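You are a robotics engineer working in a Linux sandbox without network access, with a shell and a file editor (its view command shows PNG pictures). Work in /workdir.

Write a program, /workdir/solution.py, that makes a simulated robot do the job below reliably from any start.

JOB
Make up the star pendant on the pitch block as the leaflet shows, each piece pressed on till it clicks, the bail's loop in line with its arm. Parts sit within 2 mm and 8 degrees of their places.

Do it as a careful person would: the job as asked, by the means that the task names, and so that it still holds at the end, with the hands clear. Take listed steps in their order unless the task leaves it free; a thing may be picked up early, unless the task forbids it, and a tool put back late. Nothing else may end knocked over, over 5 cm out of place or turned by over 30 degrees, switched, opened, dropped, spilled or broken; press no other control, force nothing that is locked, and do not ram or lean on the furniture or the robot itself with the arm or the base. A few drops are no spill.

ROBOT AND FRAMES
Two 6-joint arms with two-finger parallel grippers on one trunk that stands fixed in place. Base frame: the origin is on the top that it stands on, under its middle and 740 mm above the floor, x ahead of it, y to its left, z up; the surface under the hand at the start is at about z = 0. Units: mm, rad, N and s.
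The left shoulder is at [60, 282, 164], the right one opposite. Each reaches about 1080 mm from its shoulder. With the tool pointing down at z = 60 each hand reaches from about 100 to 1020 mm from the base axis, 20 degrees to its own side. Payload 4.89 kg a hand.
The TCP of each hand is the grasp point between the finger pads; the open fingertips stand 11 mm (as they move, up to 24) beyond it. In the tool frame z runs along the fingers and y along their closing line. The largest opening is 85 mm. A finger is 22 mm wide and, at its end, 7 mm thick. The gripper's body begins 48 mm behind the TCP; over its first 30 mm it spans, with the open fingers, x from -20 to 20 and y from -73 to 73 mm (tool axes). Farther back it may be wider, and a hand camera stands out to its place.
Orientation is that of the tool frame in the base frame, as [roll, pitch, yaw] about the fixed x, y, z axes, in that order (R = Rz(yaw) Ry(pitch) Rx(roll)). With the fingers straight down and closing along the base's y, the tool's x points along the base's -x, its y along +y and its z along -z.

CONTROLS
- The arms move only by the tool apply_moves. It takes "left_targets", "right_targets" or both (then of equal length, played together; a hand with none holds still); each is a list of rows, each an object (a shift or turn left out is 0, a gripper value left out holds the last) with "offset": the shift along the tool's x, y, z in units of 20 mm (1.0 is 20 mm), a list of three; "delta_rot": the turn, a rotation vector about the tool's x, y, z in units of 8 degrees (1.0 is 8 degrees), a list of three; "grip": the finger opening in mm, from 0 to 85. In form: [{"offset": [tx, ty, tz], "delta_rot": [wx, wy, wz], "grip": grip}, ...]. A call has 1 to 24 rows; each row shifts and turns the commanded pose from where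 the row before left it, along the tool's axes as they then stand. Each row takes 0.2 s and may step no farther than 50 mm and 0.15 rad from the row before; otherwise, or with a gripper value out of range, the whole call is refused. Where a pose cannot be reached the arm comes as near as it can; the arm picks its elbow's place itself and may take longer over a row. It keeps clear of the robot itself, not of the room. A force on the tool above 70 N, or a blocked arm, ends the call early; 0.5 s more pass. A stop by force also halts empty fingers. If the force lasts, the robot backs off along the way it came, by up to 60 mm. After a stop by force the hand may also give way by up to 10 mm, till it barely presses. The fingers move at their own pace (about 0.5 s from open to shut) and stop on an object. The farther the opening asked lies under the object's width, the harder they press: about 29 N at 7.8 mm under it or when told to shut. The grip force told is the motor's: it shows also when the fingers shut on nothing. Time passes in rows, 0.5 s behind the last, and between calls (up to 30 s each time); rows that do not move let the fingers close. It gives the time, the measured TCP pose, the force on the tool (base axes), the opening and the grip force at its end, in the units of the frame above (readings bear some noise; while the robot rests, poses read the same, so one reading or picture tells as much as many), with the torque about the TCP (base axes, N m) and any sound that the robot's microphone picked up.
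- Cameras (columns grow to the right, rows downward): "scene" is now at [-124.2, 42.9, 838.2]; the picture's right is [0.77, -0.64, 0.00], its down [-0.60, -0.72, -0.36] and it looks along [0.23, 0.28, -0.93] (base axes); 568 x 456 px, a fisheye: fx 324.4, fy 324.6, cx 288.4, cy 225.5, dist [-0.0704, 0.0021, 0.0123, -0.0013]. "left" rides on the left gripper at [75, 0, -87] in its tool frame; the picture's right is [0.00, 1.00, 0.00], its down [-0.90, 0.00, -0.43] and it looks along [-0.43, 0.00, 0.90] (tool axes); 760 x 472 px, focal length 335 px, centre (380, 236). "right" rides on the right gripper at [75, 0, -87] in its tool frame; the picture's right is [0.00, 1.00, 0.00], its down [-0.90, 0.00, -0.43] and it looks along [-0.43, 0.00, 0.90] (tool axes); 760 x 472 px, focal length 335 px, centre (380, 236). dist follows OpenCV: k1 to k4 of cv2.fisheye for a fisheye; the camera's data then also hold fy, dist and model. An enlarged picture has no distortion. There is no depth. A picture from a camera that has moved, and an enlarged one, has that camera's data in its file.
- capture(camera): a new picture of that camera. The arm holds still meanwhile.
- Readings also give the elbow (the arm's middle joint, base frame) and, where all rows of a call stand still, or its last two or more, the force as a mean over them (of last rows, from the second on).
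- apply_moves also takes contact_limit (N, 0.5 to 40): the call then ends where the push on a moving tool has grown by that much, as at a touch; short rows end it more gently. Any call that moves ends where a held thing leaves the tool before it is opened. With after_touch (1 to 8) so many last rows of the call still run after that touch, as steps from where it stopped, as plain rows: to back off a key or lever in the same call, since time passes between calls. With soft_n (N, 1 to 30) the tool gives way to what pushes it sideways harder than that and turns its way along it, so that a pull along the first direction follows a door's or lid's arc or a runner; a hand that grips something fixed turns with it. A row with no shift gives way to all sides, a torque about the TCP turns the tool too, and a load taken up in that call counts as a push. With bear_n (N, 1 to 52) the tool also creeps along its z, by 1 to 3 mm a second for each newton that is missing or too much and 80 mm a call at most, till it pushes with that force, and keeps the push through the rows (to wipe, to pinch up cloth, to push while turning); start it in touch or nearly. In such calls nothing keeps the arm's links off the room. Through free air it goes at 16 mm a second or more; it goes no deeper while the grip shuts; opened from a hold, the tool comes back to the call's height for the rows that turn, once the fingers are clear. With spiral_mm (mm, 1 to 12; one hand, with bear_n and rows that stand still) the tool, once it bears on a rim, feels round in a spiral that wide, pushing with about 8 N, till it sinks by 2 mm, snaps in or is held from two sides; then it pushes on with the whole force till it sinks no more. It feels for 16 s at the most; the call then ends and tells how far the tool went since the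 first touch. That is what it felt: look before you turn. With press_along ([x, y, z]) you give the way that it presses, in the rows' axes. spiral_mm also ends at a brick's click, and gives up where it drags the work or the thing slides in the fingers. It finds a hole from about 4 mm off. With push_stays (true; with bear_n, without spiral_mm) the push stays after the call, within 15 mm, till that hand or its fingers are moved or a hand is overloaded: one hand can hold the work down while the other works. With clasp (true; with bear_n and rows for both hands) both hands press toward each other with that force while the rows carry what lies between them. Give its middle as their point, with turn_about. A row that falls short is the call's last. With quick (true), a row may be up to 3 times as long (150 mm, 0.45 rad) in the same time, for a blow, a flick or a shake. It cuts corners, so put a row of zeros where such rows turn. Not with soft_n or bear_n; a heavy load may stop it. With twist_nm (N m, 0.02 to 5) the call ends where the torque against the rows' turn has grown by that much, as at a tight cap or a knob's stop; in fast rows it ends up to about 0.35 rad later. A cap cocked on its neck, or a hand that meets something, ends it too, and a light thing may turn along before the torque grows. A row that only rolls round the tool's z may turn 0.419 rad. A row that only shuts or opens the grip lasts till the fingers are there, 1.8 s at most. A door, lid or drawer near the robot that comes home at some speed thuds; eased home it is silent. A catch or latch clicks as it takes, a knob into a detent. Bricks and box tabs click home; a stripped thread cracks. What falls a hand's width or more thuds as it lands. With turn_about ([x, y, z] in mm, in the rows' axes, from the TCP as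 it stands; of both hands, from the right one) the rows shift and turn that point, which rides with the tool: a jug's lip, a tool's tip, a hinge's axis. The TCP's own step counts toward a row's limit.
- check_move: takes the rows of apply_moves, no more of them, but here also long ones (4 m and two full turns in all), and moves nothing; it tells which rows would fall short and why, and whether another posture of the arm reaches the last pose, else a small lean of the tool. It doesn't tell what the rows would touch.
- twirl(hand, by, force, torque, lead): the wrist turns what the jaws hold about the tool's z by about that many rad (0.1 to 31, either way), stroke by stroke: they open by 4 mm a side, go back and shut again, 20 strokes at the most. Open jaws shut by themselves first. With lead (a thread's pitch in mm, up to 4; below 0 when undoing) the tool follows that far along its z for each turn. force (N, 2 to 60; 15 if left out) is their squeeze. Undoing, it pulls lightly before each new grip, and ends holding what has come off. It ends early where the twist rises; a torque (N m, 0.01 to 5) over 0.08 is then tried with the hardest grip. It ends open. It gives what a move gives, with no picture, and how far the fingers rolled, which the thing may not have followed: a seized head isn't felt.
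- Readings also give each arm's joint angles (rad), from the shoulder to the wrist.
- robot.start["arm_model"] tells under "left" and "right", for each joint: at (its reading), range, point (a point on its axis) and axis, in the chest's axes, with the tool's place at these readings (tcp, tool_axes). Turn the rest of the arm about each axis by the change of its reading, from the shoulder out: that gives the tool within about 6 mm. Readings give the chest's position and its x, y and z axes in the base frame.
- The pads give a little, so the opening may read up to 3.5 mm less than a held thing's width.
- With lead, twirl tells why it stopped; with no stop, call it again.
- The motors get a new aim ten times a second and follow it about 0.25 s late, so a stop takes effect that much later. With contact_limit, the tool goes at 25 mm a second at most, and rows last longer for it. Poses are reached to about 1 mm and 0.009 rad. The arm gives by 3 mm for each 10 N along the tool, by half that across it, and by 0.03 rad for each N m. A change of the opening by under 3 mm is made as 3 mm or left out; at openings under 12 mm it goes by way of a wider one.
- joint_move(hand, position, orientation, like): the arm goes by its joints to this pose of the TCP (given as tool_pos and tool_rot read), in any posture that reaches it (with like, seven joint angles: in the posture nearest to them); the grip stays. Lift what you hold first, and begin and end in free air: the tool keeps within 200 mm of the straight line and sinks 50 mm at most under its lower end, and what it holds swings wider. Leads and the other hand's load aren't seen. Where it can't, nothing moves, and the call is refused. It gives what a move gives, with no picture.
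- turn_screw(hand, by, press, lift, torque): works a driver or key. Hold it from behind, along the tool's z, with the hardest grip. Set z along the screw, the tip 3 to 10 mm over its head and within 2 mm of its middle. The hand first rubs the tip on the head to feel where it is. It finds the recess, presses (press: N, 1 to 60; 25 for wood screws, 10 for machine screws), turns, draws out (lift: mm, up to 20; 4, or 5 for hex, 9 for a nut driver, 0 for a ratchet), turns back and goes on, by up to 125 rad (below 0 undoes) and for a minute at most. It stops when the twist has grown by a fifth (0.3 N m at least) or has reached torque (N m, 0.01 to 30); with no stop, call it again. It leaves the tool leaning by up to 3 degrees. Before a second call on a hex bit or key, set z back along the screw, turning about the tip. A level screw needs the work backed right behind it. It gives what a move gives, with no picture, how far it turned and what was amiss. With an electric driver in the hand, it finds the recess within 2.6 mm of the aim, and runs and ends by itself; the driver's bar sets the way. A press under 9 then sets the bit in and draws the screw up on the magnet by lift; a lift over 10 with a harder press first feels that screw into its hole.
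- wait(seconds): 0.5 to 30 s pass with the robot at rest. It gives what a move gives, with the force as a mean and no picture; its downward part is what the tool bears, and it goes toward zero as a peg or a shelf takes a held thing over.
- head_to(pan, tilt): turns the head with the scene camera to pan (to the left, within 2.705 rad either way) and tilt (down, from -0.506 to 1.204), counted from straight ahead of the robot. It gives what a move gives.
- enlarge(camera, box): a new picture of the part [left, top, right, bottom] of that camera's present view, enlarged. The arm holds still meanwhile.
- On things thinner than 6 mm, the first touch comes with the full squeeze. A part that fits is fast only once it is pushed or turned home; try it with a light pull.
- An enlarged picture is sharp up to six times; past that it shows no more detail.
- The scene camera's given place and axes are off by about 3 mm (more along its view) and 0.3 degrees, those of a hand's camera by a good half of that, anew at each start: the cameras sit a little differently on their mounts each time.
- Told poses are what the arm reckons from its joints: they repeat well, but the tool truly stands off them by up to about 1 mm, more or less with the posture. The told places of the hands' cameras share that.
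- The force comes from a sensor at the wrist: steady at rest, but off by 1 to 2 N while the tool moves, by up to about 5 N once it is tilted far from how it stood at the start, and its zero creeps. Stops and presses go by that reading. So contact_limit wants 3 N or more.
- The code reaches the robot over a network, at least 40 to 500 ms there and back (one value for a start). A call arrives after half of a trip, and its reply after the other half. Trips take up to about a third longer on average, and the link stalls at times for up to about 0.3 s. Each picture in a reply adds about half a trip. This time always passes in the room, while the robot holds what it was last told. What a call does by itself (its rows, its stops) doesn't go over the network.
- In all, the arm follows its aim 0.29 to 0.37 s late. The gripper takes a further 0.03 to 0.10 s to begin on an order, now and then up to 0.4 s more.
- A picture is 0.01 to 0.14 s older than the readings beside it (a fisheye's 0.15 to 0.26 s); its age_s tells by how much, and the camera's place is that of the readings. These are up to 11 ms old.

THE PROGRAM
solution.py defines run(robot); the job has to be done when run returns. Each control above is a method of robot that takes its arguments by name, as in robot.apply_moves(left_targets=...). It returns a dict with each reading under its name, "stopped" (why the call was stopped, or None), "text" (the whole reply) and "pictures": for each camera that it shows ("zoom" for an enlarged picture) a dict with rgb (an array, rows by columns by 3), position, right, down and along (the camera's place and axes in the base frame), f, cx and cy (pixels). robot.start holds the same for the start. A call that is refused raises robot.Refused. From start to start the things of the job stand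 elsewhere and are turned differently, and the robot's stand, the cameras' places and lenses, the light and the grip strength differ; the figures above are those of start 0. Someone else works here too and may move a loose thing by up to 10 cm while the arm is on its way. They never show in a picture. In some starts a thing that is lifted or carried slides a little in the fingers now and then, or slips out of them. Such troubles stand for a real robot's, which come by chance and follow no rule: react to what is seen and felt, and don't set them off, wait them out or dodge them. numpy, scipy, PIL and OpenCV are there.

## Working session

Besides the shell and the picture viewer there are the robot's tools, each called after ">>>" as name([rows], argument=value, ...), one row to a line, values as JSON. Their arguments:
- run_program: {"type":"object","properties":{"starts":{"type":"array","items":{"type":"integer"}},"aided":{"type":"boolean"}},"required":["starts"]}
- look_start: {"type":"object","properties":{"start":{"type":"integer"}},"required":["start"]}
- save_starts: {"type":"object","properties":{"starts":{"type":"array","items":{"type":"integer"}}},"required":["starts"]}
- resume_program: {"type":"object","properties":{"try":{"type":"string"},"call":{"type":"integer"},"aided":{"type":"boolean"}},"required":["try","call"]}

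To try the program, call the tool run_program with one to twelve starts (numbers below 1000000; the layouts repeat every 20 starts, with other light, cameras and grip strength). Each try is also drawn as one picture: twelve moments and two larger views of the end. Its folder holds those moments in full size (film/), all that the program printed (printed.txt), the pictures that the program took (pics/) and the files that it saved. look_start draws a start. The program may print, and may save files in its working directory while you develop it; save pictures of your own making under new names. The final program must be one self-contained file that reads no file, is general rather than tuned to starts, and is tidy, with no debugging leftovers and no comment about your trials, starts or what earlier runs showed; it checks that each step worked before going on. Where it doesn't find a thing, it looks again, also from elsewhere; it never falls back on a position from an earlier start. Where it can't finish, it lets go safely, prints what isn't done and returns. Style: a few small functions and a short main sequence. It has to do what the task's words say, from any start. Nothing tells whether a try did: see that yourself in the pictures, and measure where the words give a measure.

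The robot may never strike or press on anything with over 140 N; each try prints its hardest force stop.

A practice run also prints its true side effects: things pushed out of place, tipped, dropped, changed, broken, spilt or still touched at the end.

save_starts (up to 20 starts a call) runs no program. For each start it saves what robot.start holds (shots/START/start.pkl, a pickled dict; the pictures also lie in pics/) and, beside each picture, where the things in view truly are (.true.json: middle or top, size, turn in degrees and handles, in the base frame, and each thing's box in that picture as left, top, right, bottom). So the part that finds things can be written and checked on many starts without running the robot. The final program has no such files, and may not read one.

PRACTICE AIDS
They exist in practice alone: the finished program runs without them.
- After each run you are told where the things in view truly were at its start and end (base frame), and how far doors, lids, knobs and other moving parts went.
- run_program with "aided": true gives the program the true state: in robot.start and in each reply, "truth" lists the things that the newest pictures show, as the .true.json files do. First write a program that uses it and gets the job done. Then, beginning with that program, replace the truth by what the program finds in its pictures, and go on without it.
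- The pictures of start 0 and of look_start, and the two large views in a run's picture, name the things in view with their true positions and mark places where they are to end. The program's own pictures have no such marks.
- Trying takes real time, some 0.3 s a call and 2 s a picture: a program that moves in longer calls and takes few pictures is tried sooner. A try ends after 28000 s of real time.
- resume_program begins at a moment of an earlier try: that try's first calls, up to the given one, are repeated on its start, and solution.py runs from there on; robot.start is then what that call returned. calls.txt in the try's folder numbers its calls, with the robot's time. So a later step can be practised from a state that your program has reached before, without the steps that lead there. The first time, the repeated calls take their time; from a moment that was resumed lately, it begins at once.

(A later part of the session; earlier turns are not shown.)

```bash
cd /workdir/dev; cat src/g_grasps.py src/h_steps.py
```

```text
# Choosing a grasp

WIDTHS = {"amethyst": 20.6, "garnet": 12.0, "turquoise": 12.0, "moonstone": 9.85, "ball": 9.85, "bail": 8.2}
TIP_HEIGHTS = {"amethyst": [7.7], "ball": [1.6], "bail": [9.7]}
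LOOP_THICKNESS, STEEPEST_TILT = 4.0, 68.0


def all_round(bench):
    """Yaws in small steps, among them those along the tray's walls."""
    return bench.tray[3] + np.arange(0, 360, 7.5)


def setting_grasps(bench, piece):
    """Grasps, with their costs, in which a standing piece can go on the star; `at` is the piece's base."""
    bail = piece.kind == "bail"
    width = LOOP_THICKNESS if bail else WIDTHS[piece.kind]
    return [(Grasp(piece.base, yaw, 0, pad_point(x, -height, width), width), abs(x - 2) / 10 + height / 5)
            for yaw in ((piece.heading + 90, piece.heading - 90) if bail else all_round(bench))
            for x in (0, 2, 4, 6, 7, 8) for height in TIP_HEIGHTS.get(piece.kind, (2, 4.8))]


def righting_grasps(bench, piece):
    """Grasps in which tilting the hand turns a fallen piece toward upright."""
    width, yaws = WIDTHS[piece.kind], [piece.heading + 180]
    if piece.kind == "bail":
        level, x, depth, tilt = 3.5, 8.5, 3.0, -11
    elif piece.kind == "ball":
        level, x, depth, tilt = 4.0, -8.8, 3.0, 0
    elif piece.tip > 150:
        level, x, depth, tilt, yaws = 6.3, -3.3, 3.0, -22, all_round(bench)
    else:
        level, x, depth, tilt = 4.0, -9.7, min(width / 2 - 1.6, 5), 0
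    point = piece.base + level * lean(piece.heading, piece.tip)[:, 2]
    return [(Grasp(point, yaw, tilt, pad_point(x, depth, width), width), abs(wrap(yaw - piece.heading - 180)) / 200) for yaw in yaws]


def carrying_grasps(bench, piece):
    """Any grasps that are good enough to carry a piece to a roomier place; a leaning hand reaches nearer to its arm's foot."""
    points, options = cloud(piece), []
    body = piece.base + 4 * lean(piece.heading, piece.tip)[:, 2]
    floor, top = points[:, 2].min(), points[:, 2].max()
    heights = (1.0, 4.8, 7.6) if top - floor > 11.5 and piece.kind != "bail" else (1.0,)
    for yaw in all_round(bench):
        seen = (points - body) @ attitude(yaw)
        for x, tilt in [(x, 0) for x in (-8, -6, -3, 0, 3, 6, 8)] + [(-6, 10), (-6, 20)]:
            across = seen[abs(seen[:, 0] + x) < 11, 1]
            point, width = body + attitude(yaw)[:, 1] * (across.max() + across.min()) / 2, np.ptp(across)
            for height in heights:
                at = pad_point(x, point[2] - floor - height - (11 + x) * np.sin(np.radians(tilt)), width)
                options.append((Grasp(point, yaw, tilt, at, width), width / 5 + abs(x) / 20 + height / 5 + tilt / 5))
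    return options


def room(obstacles, grasp, spare=4):
    """The gap that a grasp leaves when the fingers are opened by `spare` more than the piece needs."""
    return gripper_gap(obstacles, tool_pose(*grasp[:4]), grasp.width, max(grasp.width + spare, 12))


def choose(bench, piece, options, daring):
    """The best of these grasps that has room and is within reach, if any; `daring` mixes chance into the choice."""
    hand, obstacles = bench.right, bench.obstacles(cloud(piece))
    obstacles = obstacles[apart(obstacles, piece.base) < np.where(obstacles[:, 2] < 45, 40, 200)]
    ranked, too_far = [], set()
    for grasp, cost in options:
        grasp = grasp._replace(yaw=hand.wound(grasp.yaw, grasp.point))
        swing, gap = abs(grasp.yaw - hand.bearing(grasp.point)), room(obstacles, grasp)
        if swing < 168 and gap > 0.8:
            ranked.append((cost - min(gap, 3) + swing / 500 + daring * np.random.rand(), grasp))
    for _, grasp in sorted(ranked, key=lambda option: option[0]):
        if (key := (grasp.yaw // 30, grasp.tilt)) not in too_far and hand.reaches(*grasp[:4]):
            return grasp
        too_far.add(key)


def free_place(bench, hand, tilt):
    """A point of the bare table with room round it for the hand and for later grasps."""
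    home = np.array([380, -310, 0] if hand is bench.right else [180, 0, 0])
    points = [home + [x, y, 0.0] for x in range(-40, 61, 20) for y in range(-80, 61, 20)]
    obstacles = bench.obstacles(home[None] + [0, 0, 999])

    def worth(point):
        gap = gripper_gap(obstacles, tool_pose(point, -25, tilt, pad_point(-11, 0, 20)), 0, 35)
        return min(apart(obstacles, point).min(), gap + 30, 50) - apart(point, home) / 10 - 99 * bench.floor(point)[2]

    return max(points, key=worth)


# Handling the pieces

def pick(bench, piece, grasp):
    """Take a piece and lift it; returns the grasp as it turned out."""
    hand, obstacles = bench.right, bench.obstacles(cloud(piece))
    spare = next((spare for spare in (10, 7) if room(obstacles, grasp, spare) > 2), 4)
    hand.grip(max(grasp.width + spare, 12))
    bench.travel(hand, grasp.point + UP * 45, grasp.yaw, grasp.tilt, grasp.at)
    hand.move(grasp.point + UP * 22, at=grasp.at)
    bench.examined = [(point, other) for point, other in bench.examined if not other or apart(middle(other), middle(piece)) > 5]
    if hand.lower(grasp.point, grasp.at) > 1.3:
        hand.rise(45)
        raise Setback(f"the fingers met something above the {piece.kind}")
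    hand.grip(0)
    at = hand.rot.T @ (grasp.point - hand.pos) * [1, 0, 1]
    hand.rise(45)
    if not hand.holds():
        raise Setback(f"the fingers did not get the {piece.kind}")
    return grasp._replace(at=at)


def set_down(bench, hand, at, height, yaw=-25.0, tilt=0.0):
    """Put what the hand holds on a free place; `at` will be at most about `height` above the table."""
    bench.last_left = point = free_place(bench, hand, tilt)
    bench.travel(hand, point + UP * (height + 50), yaw, hand.tilt, at)
    hand.move(point + UP * (height + 25), tilt=tilt, at=at)
    hand.move(point + UP * (height + 6), at=at, step=10)
    hand.lower(point - UP * 3, at, 0.6)
    hand.grip(hand.width + 12)
    hand.rise(40)
    hand.move(point + UP * 80, tilt=0, at=at)


def free_hands(bench):
    """After a setback: put down what a hand still holds, and get the left one out of the way."""
    for hand in (bench.left, bench.right):
        if hand.pos[2] < 100:
            hand.rise(30)
        if hand.holds():
            set_down(bench, hand, pad_point(0, 0, hand.width), 10)
        if hand is bench.left:
            bench.park(hand)


def height_of(piece, grasp, tilt):
    """How high the grasp's point is when the piece touches the table with the hand at this tilt."""
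    return -((cloud(piece) - grasp.point) @ attitude(grasp.yaw, grasp.tilt) @ attitude(0, tilt).T)[:, 2].min()


def stand_up(bench, piece, grasp):
    """Tilt the held piece toward upright and let it tip onto its base."""
    set_down(bench, bench.right, grasp.at, height_of(piece, grasp, STEEPEST_TILT), tilt=STEEPEST_TILT)


def carry_aside(bench, piece, grasp):
    """Lay the held piece on a free place, pointing the way that suits its next grasp."""
    yaw = wrap(grasp.yaw - 150 - piece.heading) if 0 < piece.tip < 150 else -25
    set_down(bench, bench.right, grasp.at, height_of(piece, grasp, grasp.tilt), np.clip(yaw, -140, 140), grasp.tilt)


def nudge(bench, piece):
    """Draw a piece that no grasp reaches toward more room, with the shut fingertips on its top."""
    hand, points = bench.right, cloud(piece)
    obstacles, top = bench.obstacles(points), points[points[:, 2].argmax()]
    low = obstacles[(obstacles[:, 2] > points[:, 2].min() + 5) & (obstacles[:, 2] < 45)]
    way = max(turn("z", all_round(bench))[:, :, 0], key=lambda way: min(apart(low, top + way * far).min() - far / 4 for far in (4, 12, 20)))
    yaw, at = max(((yaw, pad_point(x, 0, 0)) for yaw in hand.bearing(top) + np.arange(-150, 151, 15) for x in (-6, 0, 6)),
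                  key=lambda pose: min(gripper_gap(obstacles, tool_pose(top, pose[0], 0, pose[1]), 0, 0), 2) + (attitude(pose[0]) @ pose[1]) @ way / 6)
    hand.grip(0)
    bench.travel(hand, top + UP * 40, yaw, 0, at)
    hand.move(top + UP * 6, at=at, step=12, contact_limit=4)
    hand.lower(top - UP * 2, at, 0.4)
    hand.move(hand.pos + way * 22, step=2, contact_limit=10)
    hand.rise(45)


def hand_over(bench, grasp):
    """Turn the bail upright in the air and take its loop in the left hand; returns where its base is in that hand."""
    left, right = bench.left, bench.right
    base, at = np.array([250.0, -170, 140]), pad_point(2, -10.5, LOOP_THICKNESS)
    socket = grasp.at - [3.5, 0, 0]
    bench.travel(right, base, -60, right.tilt, socket)
    bench.travel(right, base, -60, 90, socket)
    left.grip(16)
    bench.travel(left, right.where(socket) + UP * 120, 30, 0, at)
    left.move(right.where(socket) + UP * 20, at=at, step=20)
    if left.lower(right.where(socket), at) < 2 and right.holds():
        left.grip(0)
    if not left.holds() or left.width > 7:
        left.grip(16)
        left.rise(60)
        raise Setback("the left hand did not get the bail's loop")
    right.grip(20)
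    left.rise(40)
    right.move(right.pos - 70 * right.rot[:, 2])
    bench.park(right)
    return at


def hover(bench, hand, place, at):
    """Come to stand above a place of the star and measure the star from there; returns the place and the yaw for it."""
    for _ in range(5):
        outward = np.degrees(np.arctan2(place[1], place[0])) + bench.star[3] if any(place) else 0
        point = bench.seat(*place)
        bench.travel(hand, point + UP * 26, hand.wound(outward, point), 0, at)
        star, share = fit_outline([hand.look_down(1.6)], STAR, bench.star)
        if share < 0.25:
            search_block(bench, hand)
            bench.star = np.r_[bench.block[:2], STAR_Z, bench.block[3]]
            continue
        swing = star[3] - bench.star[3]
        bench.star, bench.block = star, np.r_[star[:2], PITCH_Z, star[3]]
        if apart(bench.seat(*place), point) < 3:
            return bench.seat(*place), hand.yaw + swing
    raise Setback("the star could not be measured")


def press_top(bench, hand, kind, place):
    """Press on a piece that stands in its place with a shut fingertip."""
    at = pad_point(0 if kind == "amethyst" else 6, -SHAPES[kind][:, 2].max(), 0, 3.5)
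    hand.grip(0)
    point, yaw = hover(bench, hand, place, at)
    hand.move(point + UP * 10, yaw, at=at, step=8)
    if -0.9 < hand.lower(point - UP * 2, at, 1) < 5:
        hand.play([{}] * 12, bear_n=36)
    hand.rise(30)


def press_on(bench, hand, kind, place, at):
    """Put the held piece in its place and press till it clicks; `at` is its base."""
    point, yaw = hover(bench, hand, place, at)
    bench.last_left, hand.clicked = point, False
    hand.lower(point + UP * 9, at, 4, yaw)
    if hand.holds() and hand.lower(point, at, 0.7) < 10:
        hand.play([{}] * 4, bear_n=22, spiral_mm=4)
    if not hand.clicked and not (hand.holds() and hand.where(at)[2] - point[2] < 2.5):
        raise Setback(f"the {kind} did not go into its place")
    hand.grip(max(hand.width + 6, 12))
    hand.rise(30)
    if not hand.clicked:
        press_top(bench, hand, kind, place)
    if not hand.clicked:
        raise Setback(f"the {kind} did not click")
    bench.last_left = None


def advance(bench, kind, place, daring):
    """Do the next thing that a piece of this kind needs; returns whether it now sits in its place."""
    piece = find(bench, kind)
    grasp = choose(bench, piece, (righting_grasps if piece.tip else setting_grasps)(bench, piece), daring)
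    if grasp is None:
        grasp = choose(bench, piece, carrying_grasps(bench, piece), daring)
        if grasp is None:
            nudge(bench, piece)
        else:
            carry_aside(bench, piece, pick(bench, piece, grasp))
        return False
    grasp = pick(bench, piece, grasp)
    if not piece.tip:
        press_on(bench, bench.right, kind, place, grasp.at)
    elif kind == "bail":
        press_on(bench, bench.left, kind, place, hand_over(bench, grasp))
    else:
        stand_up(bench, piece, grasp)
        return False
    return True


def fit_in(bench, kind, *place):
    setbacks = 0
    for _ in range(12):
        try:
            if advance(bench, kind, place, min(setbacks, 2)):
                return bench.fitted.append((kind, *place))
        except Setback as setback:
            print("Trying again:", setback)
            setbacks += 1
            free_hands(bench)
    raise Setback(f"the {kind} could not be fitted")
```

```bash
cd /workdir/dev; cat src/i_star.py src/j_main.py src/zdev.py; cat build.sh lg.sh lg2.sh lib.py pl.py tr.py
```

```text
# The star

def measure_star(bench):
    """Measure the star, on its tray or on the block, with the left hand."""
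    hand = bench.left
    for _ in range(3):
        views = [bench.view(hand, bench.star[:3], 200, 10, 1.7, 0, 10), bench.view(hand, bench.star[:3], 180, 20, 1.5, -45)]
        star, share = fit_either_way(views, STAR, bench.star)
        if share > 0.4:
            bench.star = star
            return views
        view = bench.view(hand, bench.star[:3], 400, 10, 1, 0, 10)
        bench.star, _ = search_outline(view, STAR, STAR_ON_TRAY_Z, range(-180, 180, 3), avoid=bench.block)
    raise Setback("the star was not found")


def lift_star(bench):
    """Take the star by its bezel; returns where its origin is in the hand and its yaw from the hand's."""
    hand, point, at = bench.left, bench.star[:3], pad_point(0, -1, 25)
    yaw = (bench.star[3] + 135) % 90 - 90
    hand.grip(34)
    bench.travel(hand, point + UP * 20, yaw, 0, at)
    if hand.lower(point, at) > 2.5:
        hand.rise(40)
        raise Setback("the fingers met something above the star")
    hand.grip(15)
    star, share = fit_outline([hand.look(point, 1.5)], STAR, bench.star, reaches=(2.5, 1.2, 0.6))
    if abs(hand.width - 24) > 3.5 or share < 0.25:
        hand.grip(36)
        hand.rise(40)
        raise Setback("the fingers did not get the bezel")
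    at = hand.rot.T @ (star[:3] - hand.pos)
    hand.rise(40)
    return at, star[3] - yaw


def lay_star(bench, at, twist):
    hand = bench.left
    for _ in range(4):
        point = np.r_[bench.block[:2], STAR_Z]
        bench.travel(hand, point + UP * 35, hand.wound(bench.block[3] - twist, point), 0, at)
        block, share = fit_outline([hand.look_down(1.5)], RECESS, bench.block, depth=1.5)
        if share < 0.15:
            search_block(bench, hand)
        else:
            bench.block = block
            if apart(block, point) < 3:
                break
    bench.star = np.r_[bench.block[:2], STAR_Z, bench.block[3]]
    hand.lower(bench.star[:3] + UP * 6, at, 5, hand.wound(bench.block[3] - twist, point))
    hand.lower(bench.star[:3] - UP * 2, at, 0.7)
    hand.play([{}] * 4, bear_n=15, spiral_mm=2)
    hand.grip(33)
    hand.rise(40)


def seat_star(bench):
    """Lay the star in the recess, and see that it lies between the recess's walls."""
    for _ in range(5):
        views = measure_star(bench)
        if bench.star[2] == STAR_Z:
            bench.block, share = fit_outline(views, RECESS_ENDS, bench.block, depth=1.5, reaches=(2.5, 1.2, 0.6))
            if apart(bench.star, bench.block) < 1.2 and abs(wrap(bench.star[3] - bench.block[3])) < 1.5:
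                return bench.park(bench.left)
        try:
            lay_star(bench, *lift_star(bench))
        except Setback as setback:
            print("Trying again:", setback)
    raise Setback("the star could not be seated in the recess")


def let_go(hand):
    """Lower what the hand holds onto whatever is below it, open and rise."""
    if hand.holds():
        hand.lower(hand.pos * [1, 1, 0], np.zeros(3), 4)
        hand.grip(min(hand.width + 10, 85))
    hand.rise(60)


def run(robot):
    bench = Bench(robot)
    try:
        survey(bench)
        calibrate(bench, bench.right)
        bench.park(bench.right)
        calibrate(bench, bench.left)
        seat_star(bench)
        for step in LEAFLET_STEPS:
            fit_in(bench, *step)
        for hand in (bench.left, bench.right):
            bench.park(hand)
        print("The pendant is made up.")
    except (Setback, robot.Refused) as trouble:
        print("Stopped:", trouble)
        print("Not fitted:", ", ".join(kind for kind, *_ in LEAFLET_STEPS[len(bench.fitted):]) or "nothing")
        for hand in (bench.left, bench.right):
            let_go(hand)


import pickle, time, functools, traceback
np.set_printoptions(precision=2, suppress=True, linewidth=200)
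G = dict(n=0, truth=[], t=0, bench=None, k=0)
LOG = open('log.txt', 'a')
def log(*a): print(*a, file=LOG, flush=True)
_print = print
def print(*a, **k):
    if 'file' not in k: _print(*a, file=LOG, flush=True)
    _print(*a, **k)
def save(name, obj): pickle.dump(obj, open(name + '.pk', 'wb'))
def dump(name, view): save(name, dict(view.__dict__, rgb=view.rgb.astype(np.uint8)))
def plain(o):
    if isinstance(o, tuple): return tuple(plain(x) for x in o)
    if isinstance(o, list): return [plain(x) for x in o]
    return o
def snap(name):
    b = G['bench']
    save(name, dict(block=b.block, star=b.star, tray=b.tray, leaflet=b.leaflet, fitted=b.fitted, spots=plain(b.spots), examined=plain(b.examined), mL=b.left.mount, mR=b.right.mount, yL=b.left.yaw, yR=b.right.yaw))
class Spy:
    def __init__(self, robot): self.r = robot; self.start = robot.start; self.Refused = robot.Refused
    def __getattr__(self, name):
        def call(**k):
            r = getattr(self.r, name)(**k); G['n'] += 1; G['t'] = r.get('time_s', G['t'])
            if r.get('truth'): G['truth'] = r['truth']
            if name == 'check_move' and 'fall short' in r['text']: log(f"    #{G['n']} check: {r['text'][:150]}")
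            if name == 'apply_moves':
                side = 'left' if 'left_targets' in k else 'right'
                more = r['text'].split('head pan, tilt')[1].split('\n', 1)[1:]
                more = ' | '.join(l for l in ''.join(more).split('\n') if l.strip() and not l.startswith(('truth', 'stopped')))
                opts = {a: b for a, b in k.items() if 'targets' not in a}
                g = k[side + '_targets'][0].get('grip')
                if opts or r['stopped'] or more or g is not None:
                    log(f"    #{G['n']} {side[0]} {opts or ''} {'' if g is None else f'grip {g:.0f}'} pos {r[side + '_tool_pos']} F {r[side + '_ft_force']} w {r[side + '_width']} {str(r['stopped'] or '').split(';')[0].replace('stopped in row ', '').replace('the force on the tool changed by as much as was asked', 'TOUCH').replace(' (right hand)', '').replace(' (left hand)', '')[:120]} {more[:300]}")
            return r
        return call
def short(o):
    if isinstance(o, (float, np.floating)): return f'{o:.2f}'
    if isinstance(o, (tuple, list)): return '(' + ', '.join(short(x) for x in o[:8]) + ')'
    if isinstance(o, (Bench, View)): return '_'
    if isinstance(o, Hand): return o.side
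    if isinstance(o, np.ndarray) and o.size > 8: return '..'
    return str(o) if not callable(o) else ''
def traced(name, args=True, result=True):
    f = globals()[name]
    def g(*a, **k):
        if args: log(f"#{G['n']} t{G['t']:.0f} {name}", *[short(x) for x in a if not isinstance(x, Bench)])
        r = f(*a, **k)
        if result: log(f"  {name} ->", short(r))
        return r
    globals()[name] = g
for name in ('pick', 'set_down', 'stand_up', 'carry_aside', 'nudge', 'hand_over', 'press_top', 'press_on', 'search_block', 'lay_star', 'free_hands', 'lift_star', 'measure_star'): traced(name, result=False)
for name in ('search_outline', 'fit_outline', 'fit_piece', 'hover', 'choose'): traced(name, args=False)
_look = Hand.look
def look(self, point, zoom):
    v = _look(self, point, zoom); v.n = G['n']; dump(f"v{G['n']:04d}", v); log(f"  look v{G['n']:04d} x{zoom:.1f}"); return v
Hand.look = look
_identify = identify
def identify(views, colour, point):
    p = _identify(views, colour, point)
    near = [t for t in G['truth'] if t['size'][0] < 30 and apart(t['centre'], point) < 12]
    t = min(near, key=lambda t: apart(t['centre'], point)) if near else None
    save(f"id{G['n']:04d}", dict(views=[v.n for v in views], colour=colour, point=point, truth=t, piece=plain(p)))
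    log(f"#{G['n']} identify {colour} {point} -> {short(p)}  TRUTH", t and (t['name'], t['centre'], t['yaw'], t['tilt']))
    return p
_scan = scan
def scan(bench, shift):
    _scan(bench, shift); snap(f"s{G['n']:04d}"); save(f"t{G['n']:04d}", G['truth'])
    log(f"#{G['n']} scan {shift}", ' '.join(f"{s.colour[:3]}{s.strength:.2f}@{s.point[0]:.0f},{s.point[1]:.0f}" for s in bench.spots))
_calibrate = calibrate
def calibrate(bench, hand):
    _calibrate(bench, hand); log('MOUNT', hand.side, hand.mount, bench.block)
_fit_in = fit_in
def fit_in(bench, kind, *place):
    snap(f"f{G['n']:04d}"); log(f"=== #{G['n']} t{G['t']:.0f} {kind} {place}"); _fit_in(bench, kind, *place)
_Bench = Bench.__init__
def binit(self, robot): _Bench(self, robot); G['bench'] = self
Bench.__init__ = binit
def restore(bench, d):
    bench.block, bench.star, bench.tray, bench.leaflet = (np.array(d[k]) for k in ('block', 'star', 'tray', 'leaflet'))
    bench.fitted = list(d['fitted']); bench.left.mount, bench.right.mount = np.array(d['mL']), np.array(d['mR']); bench.left.yaw, bench.right.yaw = d['yL'], d['yR']
_run = run
def run(robot):
    t0 = time.time()
    try: main(Spy(robot))
    except Exception: print(traceback.format_exc())
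    print(f"calls {G['n']} sim {G['t']:.0f}s real {time.time() - t0:.0f}s")
main = _run
#!/bin/bash
cd /workdir/dev; cat src/[a-y]_*.py src/zdev.py "$@" > ../solution.py; python -m py_compile ../solution.py
#!/bin/bash
# lg.sh run [from-regex] : compact log
sed -e 's/; the commanded pose.*heard/ heard/; s/; the commanded pose.*//; s/stopped in row //; s/ (right hand)//; s/ (left hand)//; s/the force on the tool changed by as much as was asked/TOUCH/; s/it sank and bears again, or is held from two sides/SANK/; s/| stopped.*//; s/contact_limit/cl/; s/  */ /g' /workdir/runs/$1/log.txt | grep -v -e '^ look v'
#!/bin/bash
/workdir/dev/lg.sh $1 | grep -v -e fit_outline -e ' grip ' -e 'TRUTH None' -e "fit_piece" | sed -e 's/ sil0.0[3-6]@[-0-9,]*//g; s/drilled silver //; s/ setting//' | cut -c1-200
import glob, pickle, sys
src=''.join(open(f).read() for f in sorted(glob.glob('/workdir/dev/src/[a-y]_*.py')))
exec(compile(src,'src','exec'))
np.set_printoptions(precision=2, suppress=True, linewidth=200)
def ld(f): return pickle.load(open(f,'rb'))
def lv(f):
    v=View.__new__(View); v.__dict__.update(ld(f)); v.rgb=v.rgb.astype(np.float32); return v
def wr(name,im,s=1):
    im=np.nan_to_num(im)
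    if im.ndim==2: im=np.dstack([im]*3)
    im=np.clip(im,0,255).astype(np.uint8)[:,:,::-1]
    if s!=1: im=cv2.resize(im,None,fx=s,fy=s,interpolation=cv2.INTER_CUBIC if s>1 else cv2.INTER_AREA)
    cv2.imwrite('/workdir/pics/'+name,im)
def tile(ims,cols):
    ims=[np.dstack([i]*3) if i.ndim==2 else i for i in ims]
    h=max(i.shape[0] for i in ims); w=max(i.shape[1] for i in ims); cols=min(cols,len(ims))
    W=np.zeros((h*((len(ims)+cols-1)//cols),w*cols,3),np.float32)
    for k,i in enumerate(ims): W[(k//cols)*h:(k//cols)*h+i.shape[0],(k%cols)*w:(k%cols)*w+i.shape[1]]=np.nan_to_num(i)
    return W
def rundir(k): return glob.glob(f'/workdir/runs/00[456]_start{k}')[0]
def alltruth(k):
    out=[]
    for f in ('topz','top','midz','mid'):
        for t in ld(f'{rundir(k)}/{f}.pkl')['truth']:
            if not any(o['name']==t['name'] and np.linalg.norm(np.subtract(o['centre'],t['centre']))<3 for o in out): out.append(t)
    return out
class H0: mount=np.zeros(6)
def oldview(k,name):
    d=ld(f'{rundir(k)}/{name}.pkl'); return View(list(d['pictures'].values())[0],np.zeros(6))
KIND={'amethyst':'amethyst','garnet setting':'garnet','turquoise setting':'turquoise','moonstone setting':'moonstone','drilled silver ball':'ball','bail':'bail'}
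def cases(ks=(1,3,7,12,13,16,18,9)):
    for k in ks:
        I=ld(f'/workdir/runs/014_start{k}/info.pk')
        for i,(t,y) in enumerate(I['info']):
            yield k,i,t,[lv(f'/workdir/runs/014_start{k}/p{i}_{j}.pk') for j in range(len(y))]

import os
def ids(pattern):
    for f in sorted(glob.glob(f'/workdir/runs/{pattern}/id*.pk')):
        d=ld(f); d['dir']=os.path.dirname(f); d['name']=d['dir'].split('/')[-1].replace('_start','_')+':'+f[-7:-3]
        t=d['truth']; d['kind']=KIND.get(t['name']) if t else None
        yield d
def vws(d): return [lv(f"{d['dir']}/v{n:04d}.pk") for n in d['views']]
def crop(v,p,r=14,n=190):
    c=v.project(np.asarray(p,float)); s=v.f*r/np.linalg.norm(v.origin-p)
    im=cv2.getRectSubPix(v.rgb,(int(2*s),int(2*s)),(float(c[0]),float(c[1])))
    return cv2.resize(im,(n,n),interpolation=cv2.INTER_AREA)[::-1,::-1].copy()
def label(im,s): cv2.putText(im,s,(2,11),0,.4,(255,255,0),1); return im
from lib import *
def arr(s): return np.array([float(x) for x in re.findall(r'-?\d+\.?\d*',s)])
for D in sys.argv[1:]:
  for D in sorted(glob.glob('/workdir/runs/'+D)):
    L=open(D+'/log.txt').read().split('\n'); print(D.split('/')[-1],[l for l in L if l.startswith('MOUNT')])
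    for i,l in enumerate(L):
        m=re.search(r'press_on (\w+) (\w+) (\(.*\)) (\[.*\])',l)
        if not m: continue
        at=arr(m[4]); seat=None; seq=[]
        for k in L[i+1:i+14]:
            h=re.search(r'hover -> \((\[.*\]), (.*)\)',k)
            if h and seat is None: seat,yaw=arr(h[1]),float(h[2])
            p=re.search(r"\{(.*)\}.*pos (\[.*?\]) F (\[.*?\]) w (\S+)(.*)",k)
            if p and seat is not None:
                seq.append((arr(p[2]),p[5]))
                if 'spiral' in p[1]: break
        if len(seq)<3: continue
        tgt=seat-attitude(yaw)@at; e0,e1=seq[-2][0]-tgt,seq[-1][0]-tgt
        print('  %-9s %-9s yaw %4.0f'%(m[2],m[3],yaw),'land',e0.round(1),'end',e1.round(1),'tool',(attitude(yaw).T@e1)[:2].round(1),re.sub(r'it sank.*sides','',seq[-1][1])[:60])
from lib import *
for D in sys.argv[1:]:
    last=None
    for f in sorted(glob.glob(f'/workdir/runs/{D}/t0*.pk')):
        T=ld(f); s=[(t['name'][:5],t['centre'],t['yaw'],t['tilt']) for t in T if t['name'] in('big silver star','pitch block')]
        if s and s!=last: print(D,f[-7:-3],s); last=s
```

```bash
cd /workdir/dev; python pl.py '018_start*'
```

```text
018_start200 ['MOUNT right [ 1.38  0.93 -0.61  0.03  0.05 -0.06] [314.21 140.03  23.7  -86.83]', 'MOUNT left [-1.49 -0.28  3.55  0.53  0.04 -0.08] [313.64 141.44  23.7  -86.74]']
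  amethyst  (0, 0)    yaw   -0 land [-0.2  0.1  4.3] end [ 0.4  1.5 -0.8] tool [-0.4  1.5]  4:  heard: snap
  garnet    (0, 25)   yaw    3 land [-0.1  0.4  2.1] end [-0.   1.3 -2.8] tool [-0.   1.3]  4:  heard: snap
  garnet    (0, -25)  yaw  183 land [-0.1  0.8  2.8] end [-2.  -0.4 -2.9] tool [-2.   0.3]  4:  heard: snap
  turquoise (25, 0)   yaw  -87 land [-0.1  0.9  3. ] end [-0.6  1.8 -3. ] tool [ 1.9 -0.5]  4:  heard: snap
  turquoise (-25, 0)  yaw   93 land [-0.1  0.7  2.8] end [-0.5  1.6 -2.6] tool [-1.6  0.4]  4:  heard: snap
  moonstone (0, -41)  yaw  184 land [ 0.2 -0.4  3.6] end [-1.8  1.4 -2.7] tool [-1.7 -1.5]  4:  heard: snap
  ball      (0, 41)   yaw    3 land [0.3 0.3 3.2] end [-1.4  0.3 -1. ] tool [1.4 0.3]  4:  heard: snap
  ball      (41, 0)   yaw  -87 land [0.4 0.2 3.4] end [-0.8 -0.2 -1.2] tool [-0.2 -0.8]  4:  
  ball      (-41, 0)  yaw   93 land [ 0.3 -0.3  3.8] end [-1.1 -2.6 -1.8] tool [2.5 1.3]  4:  
  ball      (-41, 0)  yaw   93 land [-0.2  0.6  5.8] end [-2.9  4.8 -2.9] tool [-4.9  2.7]  4:  
  ball      (-41, 0)  yaw   95 land [-0.1  0.3  8.1] end [-2.3  3.8 -2.8] tool [-4.  2.]  4:  
  ball      (-41, 0)  yaw   94 land [ 0.3 -0.2  6.5] end [-3.9  4.2 -2.7] tool [-4.5  3.6]  4:  
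018_start201 ['MOUNT right [-1.11 -0.41 -0.73  0.2  -0.13  0.24] [306.29 115.06  23.7  -83.57]']
018_start203 ['MOUNT right [ 0.37  0.94  1.14  0.53 -0.1   0.04] [300.84  37.01  23.7  -95.58]', 'MOUNT left [ 0.65 -1.12  1.69 -0.05  0.06 -0.12] [300.38  37.45  23.7  -95.34]']
  amethyst  (0, 0)    yaw   -0 land [-0.3  0.2  4.9] end [-0.4  1.2  0. ] tool [0.4 1.2]  4:  heard: snap
  garnet    (0, 25)   yaw   -5 land [ 0.2 -0.2  2.9] end [-0.7  1.3 -0.5] tool [0.8 1.2]  4:  heard: snap
  garnet    (0, -25)  yaw  175 land [-0.4  0.   3.5] end [-1.   1.  -0.9] tool [-1.1 -0.9]  4:  heard: snap
  turquoise (25, 0)   yaw  -95 land [ 0.1 -0.5  3. ] end [-0.7 -1.  -0.9] tool [-1.  -0.6]  4:  heard: snap
  turquoise (-25, 0)  yaw   84 land [0.8 0.4 4. ] end [-1.1  2.1 -1.2] tool [-2.   1.3]  4:  heard: snap
  moonstone (0, -41)  yaw  174 land [0.1 0.6 3.3] end [-1.1  1.  -0.4] tool [-1.2 -0.9]  4:  heard: snap
  ball      (0, 41)   yaw   -6 land [0.6 0.6 0.8] end [ 0.5  0.3 -0.2] tool [-0.5  0.4]  4:  heard: snap
  ball      (41, 0)   yaw  -96 land [-0.3  0.6  0.9] end [-2.8 -1.2 -1. ] tool [-1.4 -2.6]  4:  heard: snap
  ball      (-41, 0)  yaw   84 land [-0.1  0.1  3.8] end [-0.7  1.6 -1.1] tool [-1.5  0.8]  4:  heard: snap
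  ball      (0, -56)  yaw  174 land [-0.5  0.3  2.8] end [-1.9  0.8 -1.6] tool [-1.9 -0.6]  4:  heard: snap
  bail      (0, 55.50) yaw   -6 land [ 0.1 -0.1  3. ] end [-2.   1.8 -0.2] tool [2.2 1.6]  4:  
018_start205 ['MOUNT right [-0.02 -0.56  1.88  0.01 -0.11  0.  ] [202.56 135.6   23.7  -92.76]', 'MOUNT left [ 1.45  0.32 -0.79  0.08 -0.06 -0.02] [201.28 135.36  23.7  -92.83]']
018_start207 ['MOUNT right [ 1.76  1.04 -0.96  0.29  0.05  0.04] [270.59 104.55  23.7  -92.62]', 'MOUNT left [-0.52 -0.1   1.68  0.1   0.21 -0.19] [270.74 103.19  23.7  -92.46]']
  amethyst  (0, 0)    yaw    0 land [ 0.6 -0.1  1.9] end [ 4.3 -3.   5.8] tool [-4.3 -3. ]  4: the held thing left the tool heard: snap
  garnet    (0, 25)   yaw   -3 land [ 0.3 -0.3  3.4] end [ 1.7 -0.8 -1.1] tool [-1.8 -0.7]  4:  heard: snap
  garnet    (0, -25)  yaw  177 land [ 0.  -0.5  1.9] end [-0.2 -0.5 -0.8] tool [-0.2  0.5]  4:  heard: snap
  turquoise (25, 0)   yaw  -93 land [ 0.2 -0.2  1.1] end [ 0.8 -1.1 -0.8] tool [-1.   0.9]  4:  heard: snap
  turquoise (-25, 0)  yaw   87 land [ 0.5 -0.1  0.7] end [ 0.5 -0.8 -0.8] tool [ 0.8 -0.5]  4:  heard: snap
  moonstone (0, -41)  yaw  177 land [0.5 0.7 3.8] end [ 1.6 -0.3 -0.7] tool [1.6 0.2]  4:  heard: snap
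  ball      (0, 41)   yaw   -3 land [-0.3 -0.7  2.2] end [ 5.5  3.4 -1.2] tool [-5.3  3.6]   
  ball      (0, 41)   yaw   -2 land [ 0.1 -0.   3.4] end [ 0.3 -3.3  3. ] tool [-0.4 -3.3]  4:  
  ball      (0, 41)   yaw   -3 land [0.2 0.9 4.2] end [ 1.3 -0.7 -0.8] tool [-1.3 -0.7]  4:  heard: snap
  ball      (41, 0)   yaw  -92 land [-0.   0.7  3.6] end [ 0.1 -1.3 -1.1] tool [-1.3  0.1]  4:  heard: snap
  ball      (-41, 0)  yaw   88 land [-0.   0.4  2.9] end [ 0.4  0.1 -0.9] tool [-0.1 -0.4]  4:  heard: snap
  ball      (0, -56)  yaw  178 land [0.2 0.3 2. ] end [-11.2   7.2  -1. ] tool [-11.5  -6.7]   
  ball      (0, -56)  yaw  178 land [-0.2 -0.4  2.7] end [ 1.2  3.4 -0.6] tool [ 1.1 -3.4]  4:  
018_start209 ['MOUNT right [-1.21 -0.84  0.66  0.31  0.13 -0.  ] [305.84 151.25  23.7  -92.68]', 'MOUNT left [-1.29 -1.28  1.43  0.18  0.23  0.16] [305.21 150.96  23.7  -92.86]']
  amethyst  (0, 0)    yaw    0 land [-0.1  0.1  0.5] end [-0.7  0.9 -0.6] tool [0.7 0.9]  4:  heard: snap
  garnet    (0, 25)   yaw   -3 land [0.5 0.2 2.9] end [-0.5  0.4 -1.3] tool [0.5 0.4]  4:  heard: snap
  garnet    (0, -25)  yaw  177 land [-0.4  1.   3.4] end [-2.5 -0.1 -1.2] tool [-2.5  0.2]  4:  heard: snap
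  turquoise (25, 0)   yaw  -92 land [-0.5 -0.1  3.2] end [-1.9 -0.6 -1.1] tool [-0.6 -1.9]  4:  heard: snap
  turquoise (-25, 0)  yaw   88 land [ 0.8 -0.2  3.7] end [-1.5  1.4 -0.9] tool [-1.3  1.6]  4:  heard: snap
  moonstone (0, -41)  yaw  177 land [-0.4  0.1  3.7] end [-3.   0.8 -0.8] tool [-3.1 -0.6]  4:  heard: snap
  ball      (0, 41)   yaw   -2 land [0.5 0.3 3.9] end [-1.7 -0.  -0.4] tool [ 1.7 -0.1]  4:  heard: snap
  ball      (41, 0)   yaw  -92 land [-0.8  0.1  2.6] end [-1.2 -0.6 -1.4] tool [-0.6 -1.2]  4:  heard: snap
  ball      (-41, 0)  yaw   87 land [ 0.7 -0.1  3.4] end [-1.4  0.1 -1.4] tool [-0.1  1.4]  4:  heard: snap
  ball      (0, -56)  yaw  177 land [-0.5 -0.1  3.7] end [-3.1 -0.4 -1.1] tool [-3.1  0.6]  4:  heard: snap
  bail      (0, 55.50) yaw   -3 land [-0.  -0.2  0.7] end [-2.6 -2.1 -2.7] tool [ 2.5 -2.2]   
018_start211 ['MOUNT right [-0.56  0.09  0.29  0.07  0.14 -0.02] [320.49 150.04  23.7  -88.38]', 'MOUNT left [ 1.05 -0.45  4.34  0.22  0.16  0.05] [319.23 148.82  23.7  -88.43]']
  amethyst  (0, 0)    yaw    0 land [ 0.3 -0.   5.9] end [-3.2 -0.2 -0.7] tool [ 3.2 -0.2]  4:  
  garnet    (0, 25)   yaw    2 land [ 0.1 -0.1  3.5] end [-2.8 -0.1 -1.6] tool [ 2.8 -0.1]  4:  heard: snap
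  garnet    (0, -25)  yaw  182 land [0.1 0.6 3.8] end [ 2.1  1.6 -1.4] tool [ 2.2 -1.5]  4:  
018_start212 ['MOUNT right [-0.9   0.23 -0.96  0.53  0.01  0.1 ] [320.64 155.08  23.7  -92.42]', 'MOUNT left [ 0.3  -0.32  2.86 -0.06  0.11 -0.31] [319.54 154.16  23.7  -92.27]']
018_start213 ['MOUNT right [ 1.07  1.25  2.28  0.27  0.03 -0.1 ] [269.07 124.62  23.7  -98.89]', 'MOUNT left [-0.82 -1.54  2.86  0.29 -0.12  0.  ] [269.21 123.59  23.7  -98.69]']
  amethyst  (0, 0)    yaw   -0 land [0.1 0.1 5.5] end [ 1.4 -0.8 -1.9] tool [-1.4 -0.8]  4:  heard: snap
  garnet    (0, 25)   yaw   -9 land [-0.1 -0.4  2.6] end [ 2.1 -1.8 -1.6] tool [-2.4 -1.5]  4:  heard: snap
  garnet    (0, -25)  yaw  171 land [-0.4  0.1  2.9] end [ 0.1 -0.3 -2.5] tool [0.1 0.3]  4:  
  turquoise (25, 0)   yaw  -99 land [ 0.9 -0.   3.5] end [ 0.1 -1.6 -1.7] tool [-1.6  0.4]  4:  
  turquoise (25, 0)   yaw  -99 land [-0.2 -0.2  2.6] end [ 0.3 -2.  -2.8] tool [-1.9  0.6]  4:  
  turquoise (-25, 0)  yaw   81 land [ 0.2 -0.1  3.7] end [ 0.2 -1.1 -0.8] tool [ 1.  -0.4]  4:  
  moonstone (0, -41)  yaw  170 land [-0.5  0.5  3.1] end [-0.5 -1.6 -1.1] tool [-0.2  1.7]  4:  
018_start216 ['MOUNT right [-0.08  1.52  1.86  0.17 -0.06  0.11] [318.61 146.53  23.7  -96.82]', 'MOUNT left [-0.79 -0.93  3.41  0.03  0.16 -0.24] [319.4  146.41  23.7  -96.62]']
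018_start218 ['MOUNT right [ 0.97  2.45  0.6   0.42 -0.16 -0.09] [307.14 151.4   23.7  -89.07]', 'MOUNT left [ 0.71 -0.32  1.37  0.06 -0.03  0.03] [307.35 152.76  23.7  -89.14]']
  amethyst  (0, 0)    yaw    0 land [0.1 0.1 2.9] end [-1.1  0.7 -1.9] tool [1.1 0.7]  4:  heard: snap
  garnet    (0, 25)   yaw    1 land [0.1 0.3 2.9] end [ 0.2  1.7 -0.5] tool [-0.2  1.7]  4:  heard: snap
  garnet    (0, -25)  yaw  181 land [0.5 0.5 1.9] end [-0.8  2.  -0.8] tool [-0.8 -2. ]  4:  heard: snap
  turquoise (25, 0)   yaw  -89 land [ 0.4 -0.   2.9] end [ 0.1  0.9 -0.8] tool [0.9 0.1]  4:  heard: snap
  turquoise (-25, 0)  yaw   91 land [-0.1  0.3  0.6] end [ 0.7 -0.7 -0.9] tool [ 0.7 -0.7]  4:  heard: snap
  moonstone (0, -41)  yaw  181 land [ 0.3 -0.2  2.8] end [ 0.2  1.2 -1. ] tool [ 0.3 -1.1]  4:  heard: snap
  ball      (0, 41)   yaw    1 land [ 0.3 -0.1  1.5] end [-2.3  0.9 -1.3] tool [2.3 0.9]  4:  
  ball      (41, 0)   yaw  -89 land [0.4 0.  3.8] end [-0.2  1.7 -0.6] tool [ 1.7 -0.2]  4:  heard: snap
  ball      (-41, 0)  yaw   91 land [0.3 0.  0.6] end [-0.5  0.8 -0.5] tool [-0.8  0.5]  4:  heard: snap
  ball      (0, -56)  yaw  181 land [0.  0.5 1.8] end [-0.7  2.1 -1.7] tool [-0.6 -2.1]  4:  heard: snap
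  bail      (0, 55.50) yaw    1 land [ 0.1 -0.4  2.4] end [0.1 1.  0. ] tool [-0.1  1. ]  4:  heard: snap
018_start219 ['MOUNT right [-0.38  1.67  1.92  0.1   0.06 -0.02] [280.57  95.07  23.7  -89.73]', 'MOUNT left [ 1.65  0.47  5.08  0.27  0.3  -0.1 ] [279.49  94.51  23.7  -89.57]']
  amethyst  (0, 0)    yaw   -0 land [ 0.3 -0.1  0.5] end [ 0.6 -1.3 -0.5] tool [-0.6 -1.3]  4:  heard: snap
  garnet    (0, 25)   yaw    1 land [ 0.6 -0.5  2.4] end [-0.6 -1.5 -1.7] tool [ 0.6 -1.5]  4:  heard: snap
  garnet    (0, -25)  yaw  180 land [-0.1 -0.1  0.2] end [-0.5 -1.2 -1.1] tool [-0.5  1.2]  4:  heard: snap
  turquoise (25, 0)   yaw  -90 land [-0.1 -0.3  3. ] end [-1.3 -2.3 -1.8] tool [-2.3 -1.3]  4:  heard: snap
  turquoise (-25, 0)  yaw   90 land [0.3 0.5 2.7] end [-1.6  1.8 -3.1] tool [-1.8  1.6]  4:  heard: snap
  moonstone (0, -41)  yaw  180 land [-0.2 -0.8  3.7] end [-2.9 -1.  -2.3] tool [-2.9  1. ]  4:  heard: snap
  ball      (0, 41)   yaw    0 land [ 0.  -0.1  3.5] end [-2.7 -0.5 -1.2] tool [ 2.7 -0.5]  4:  heard: snap
  ball      (41, 0)   yaw  -90 land [0.1 0.6 3.1] end [-1.  -1.3 -0.7] tool [-1.3 -1. ]  4:  heard: snap
  ball      (-41, 0)  yaw   90 land [-0.  -0.3  2.4] end [-0.7  0.  -1.4] tool [0.  0.7]  4:  heard: snap
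  ball      (0, -56)  yaw  181 land [-0.1  0.4  2.3] end [-0.8 -0.2 -2.1] tool [-0.8  0.2]  4:  heard: snap
  bail      (0, 55.50) yaw   -0 land [ 0.2 -0.   0.4] end [ 0.  -2.7 -1.7] tool [-0.  -2.7]  4:  heard: snap
```

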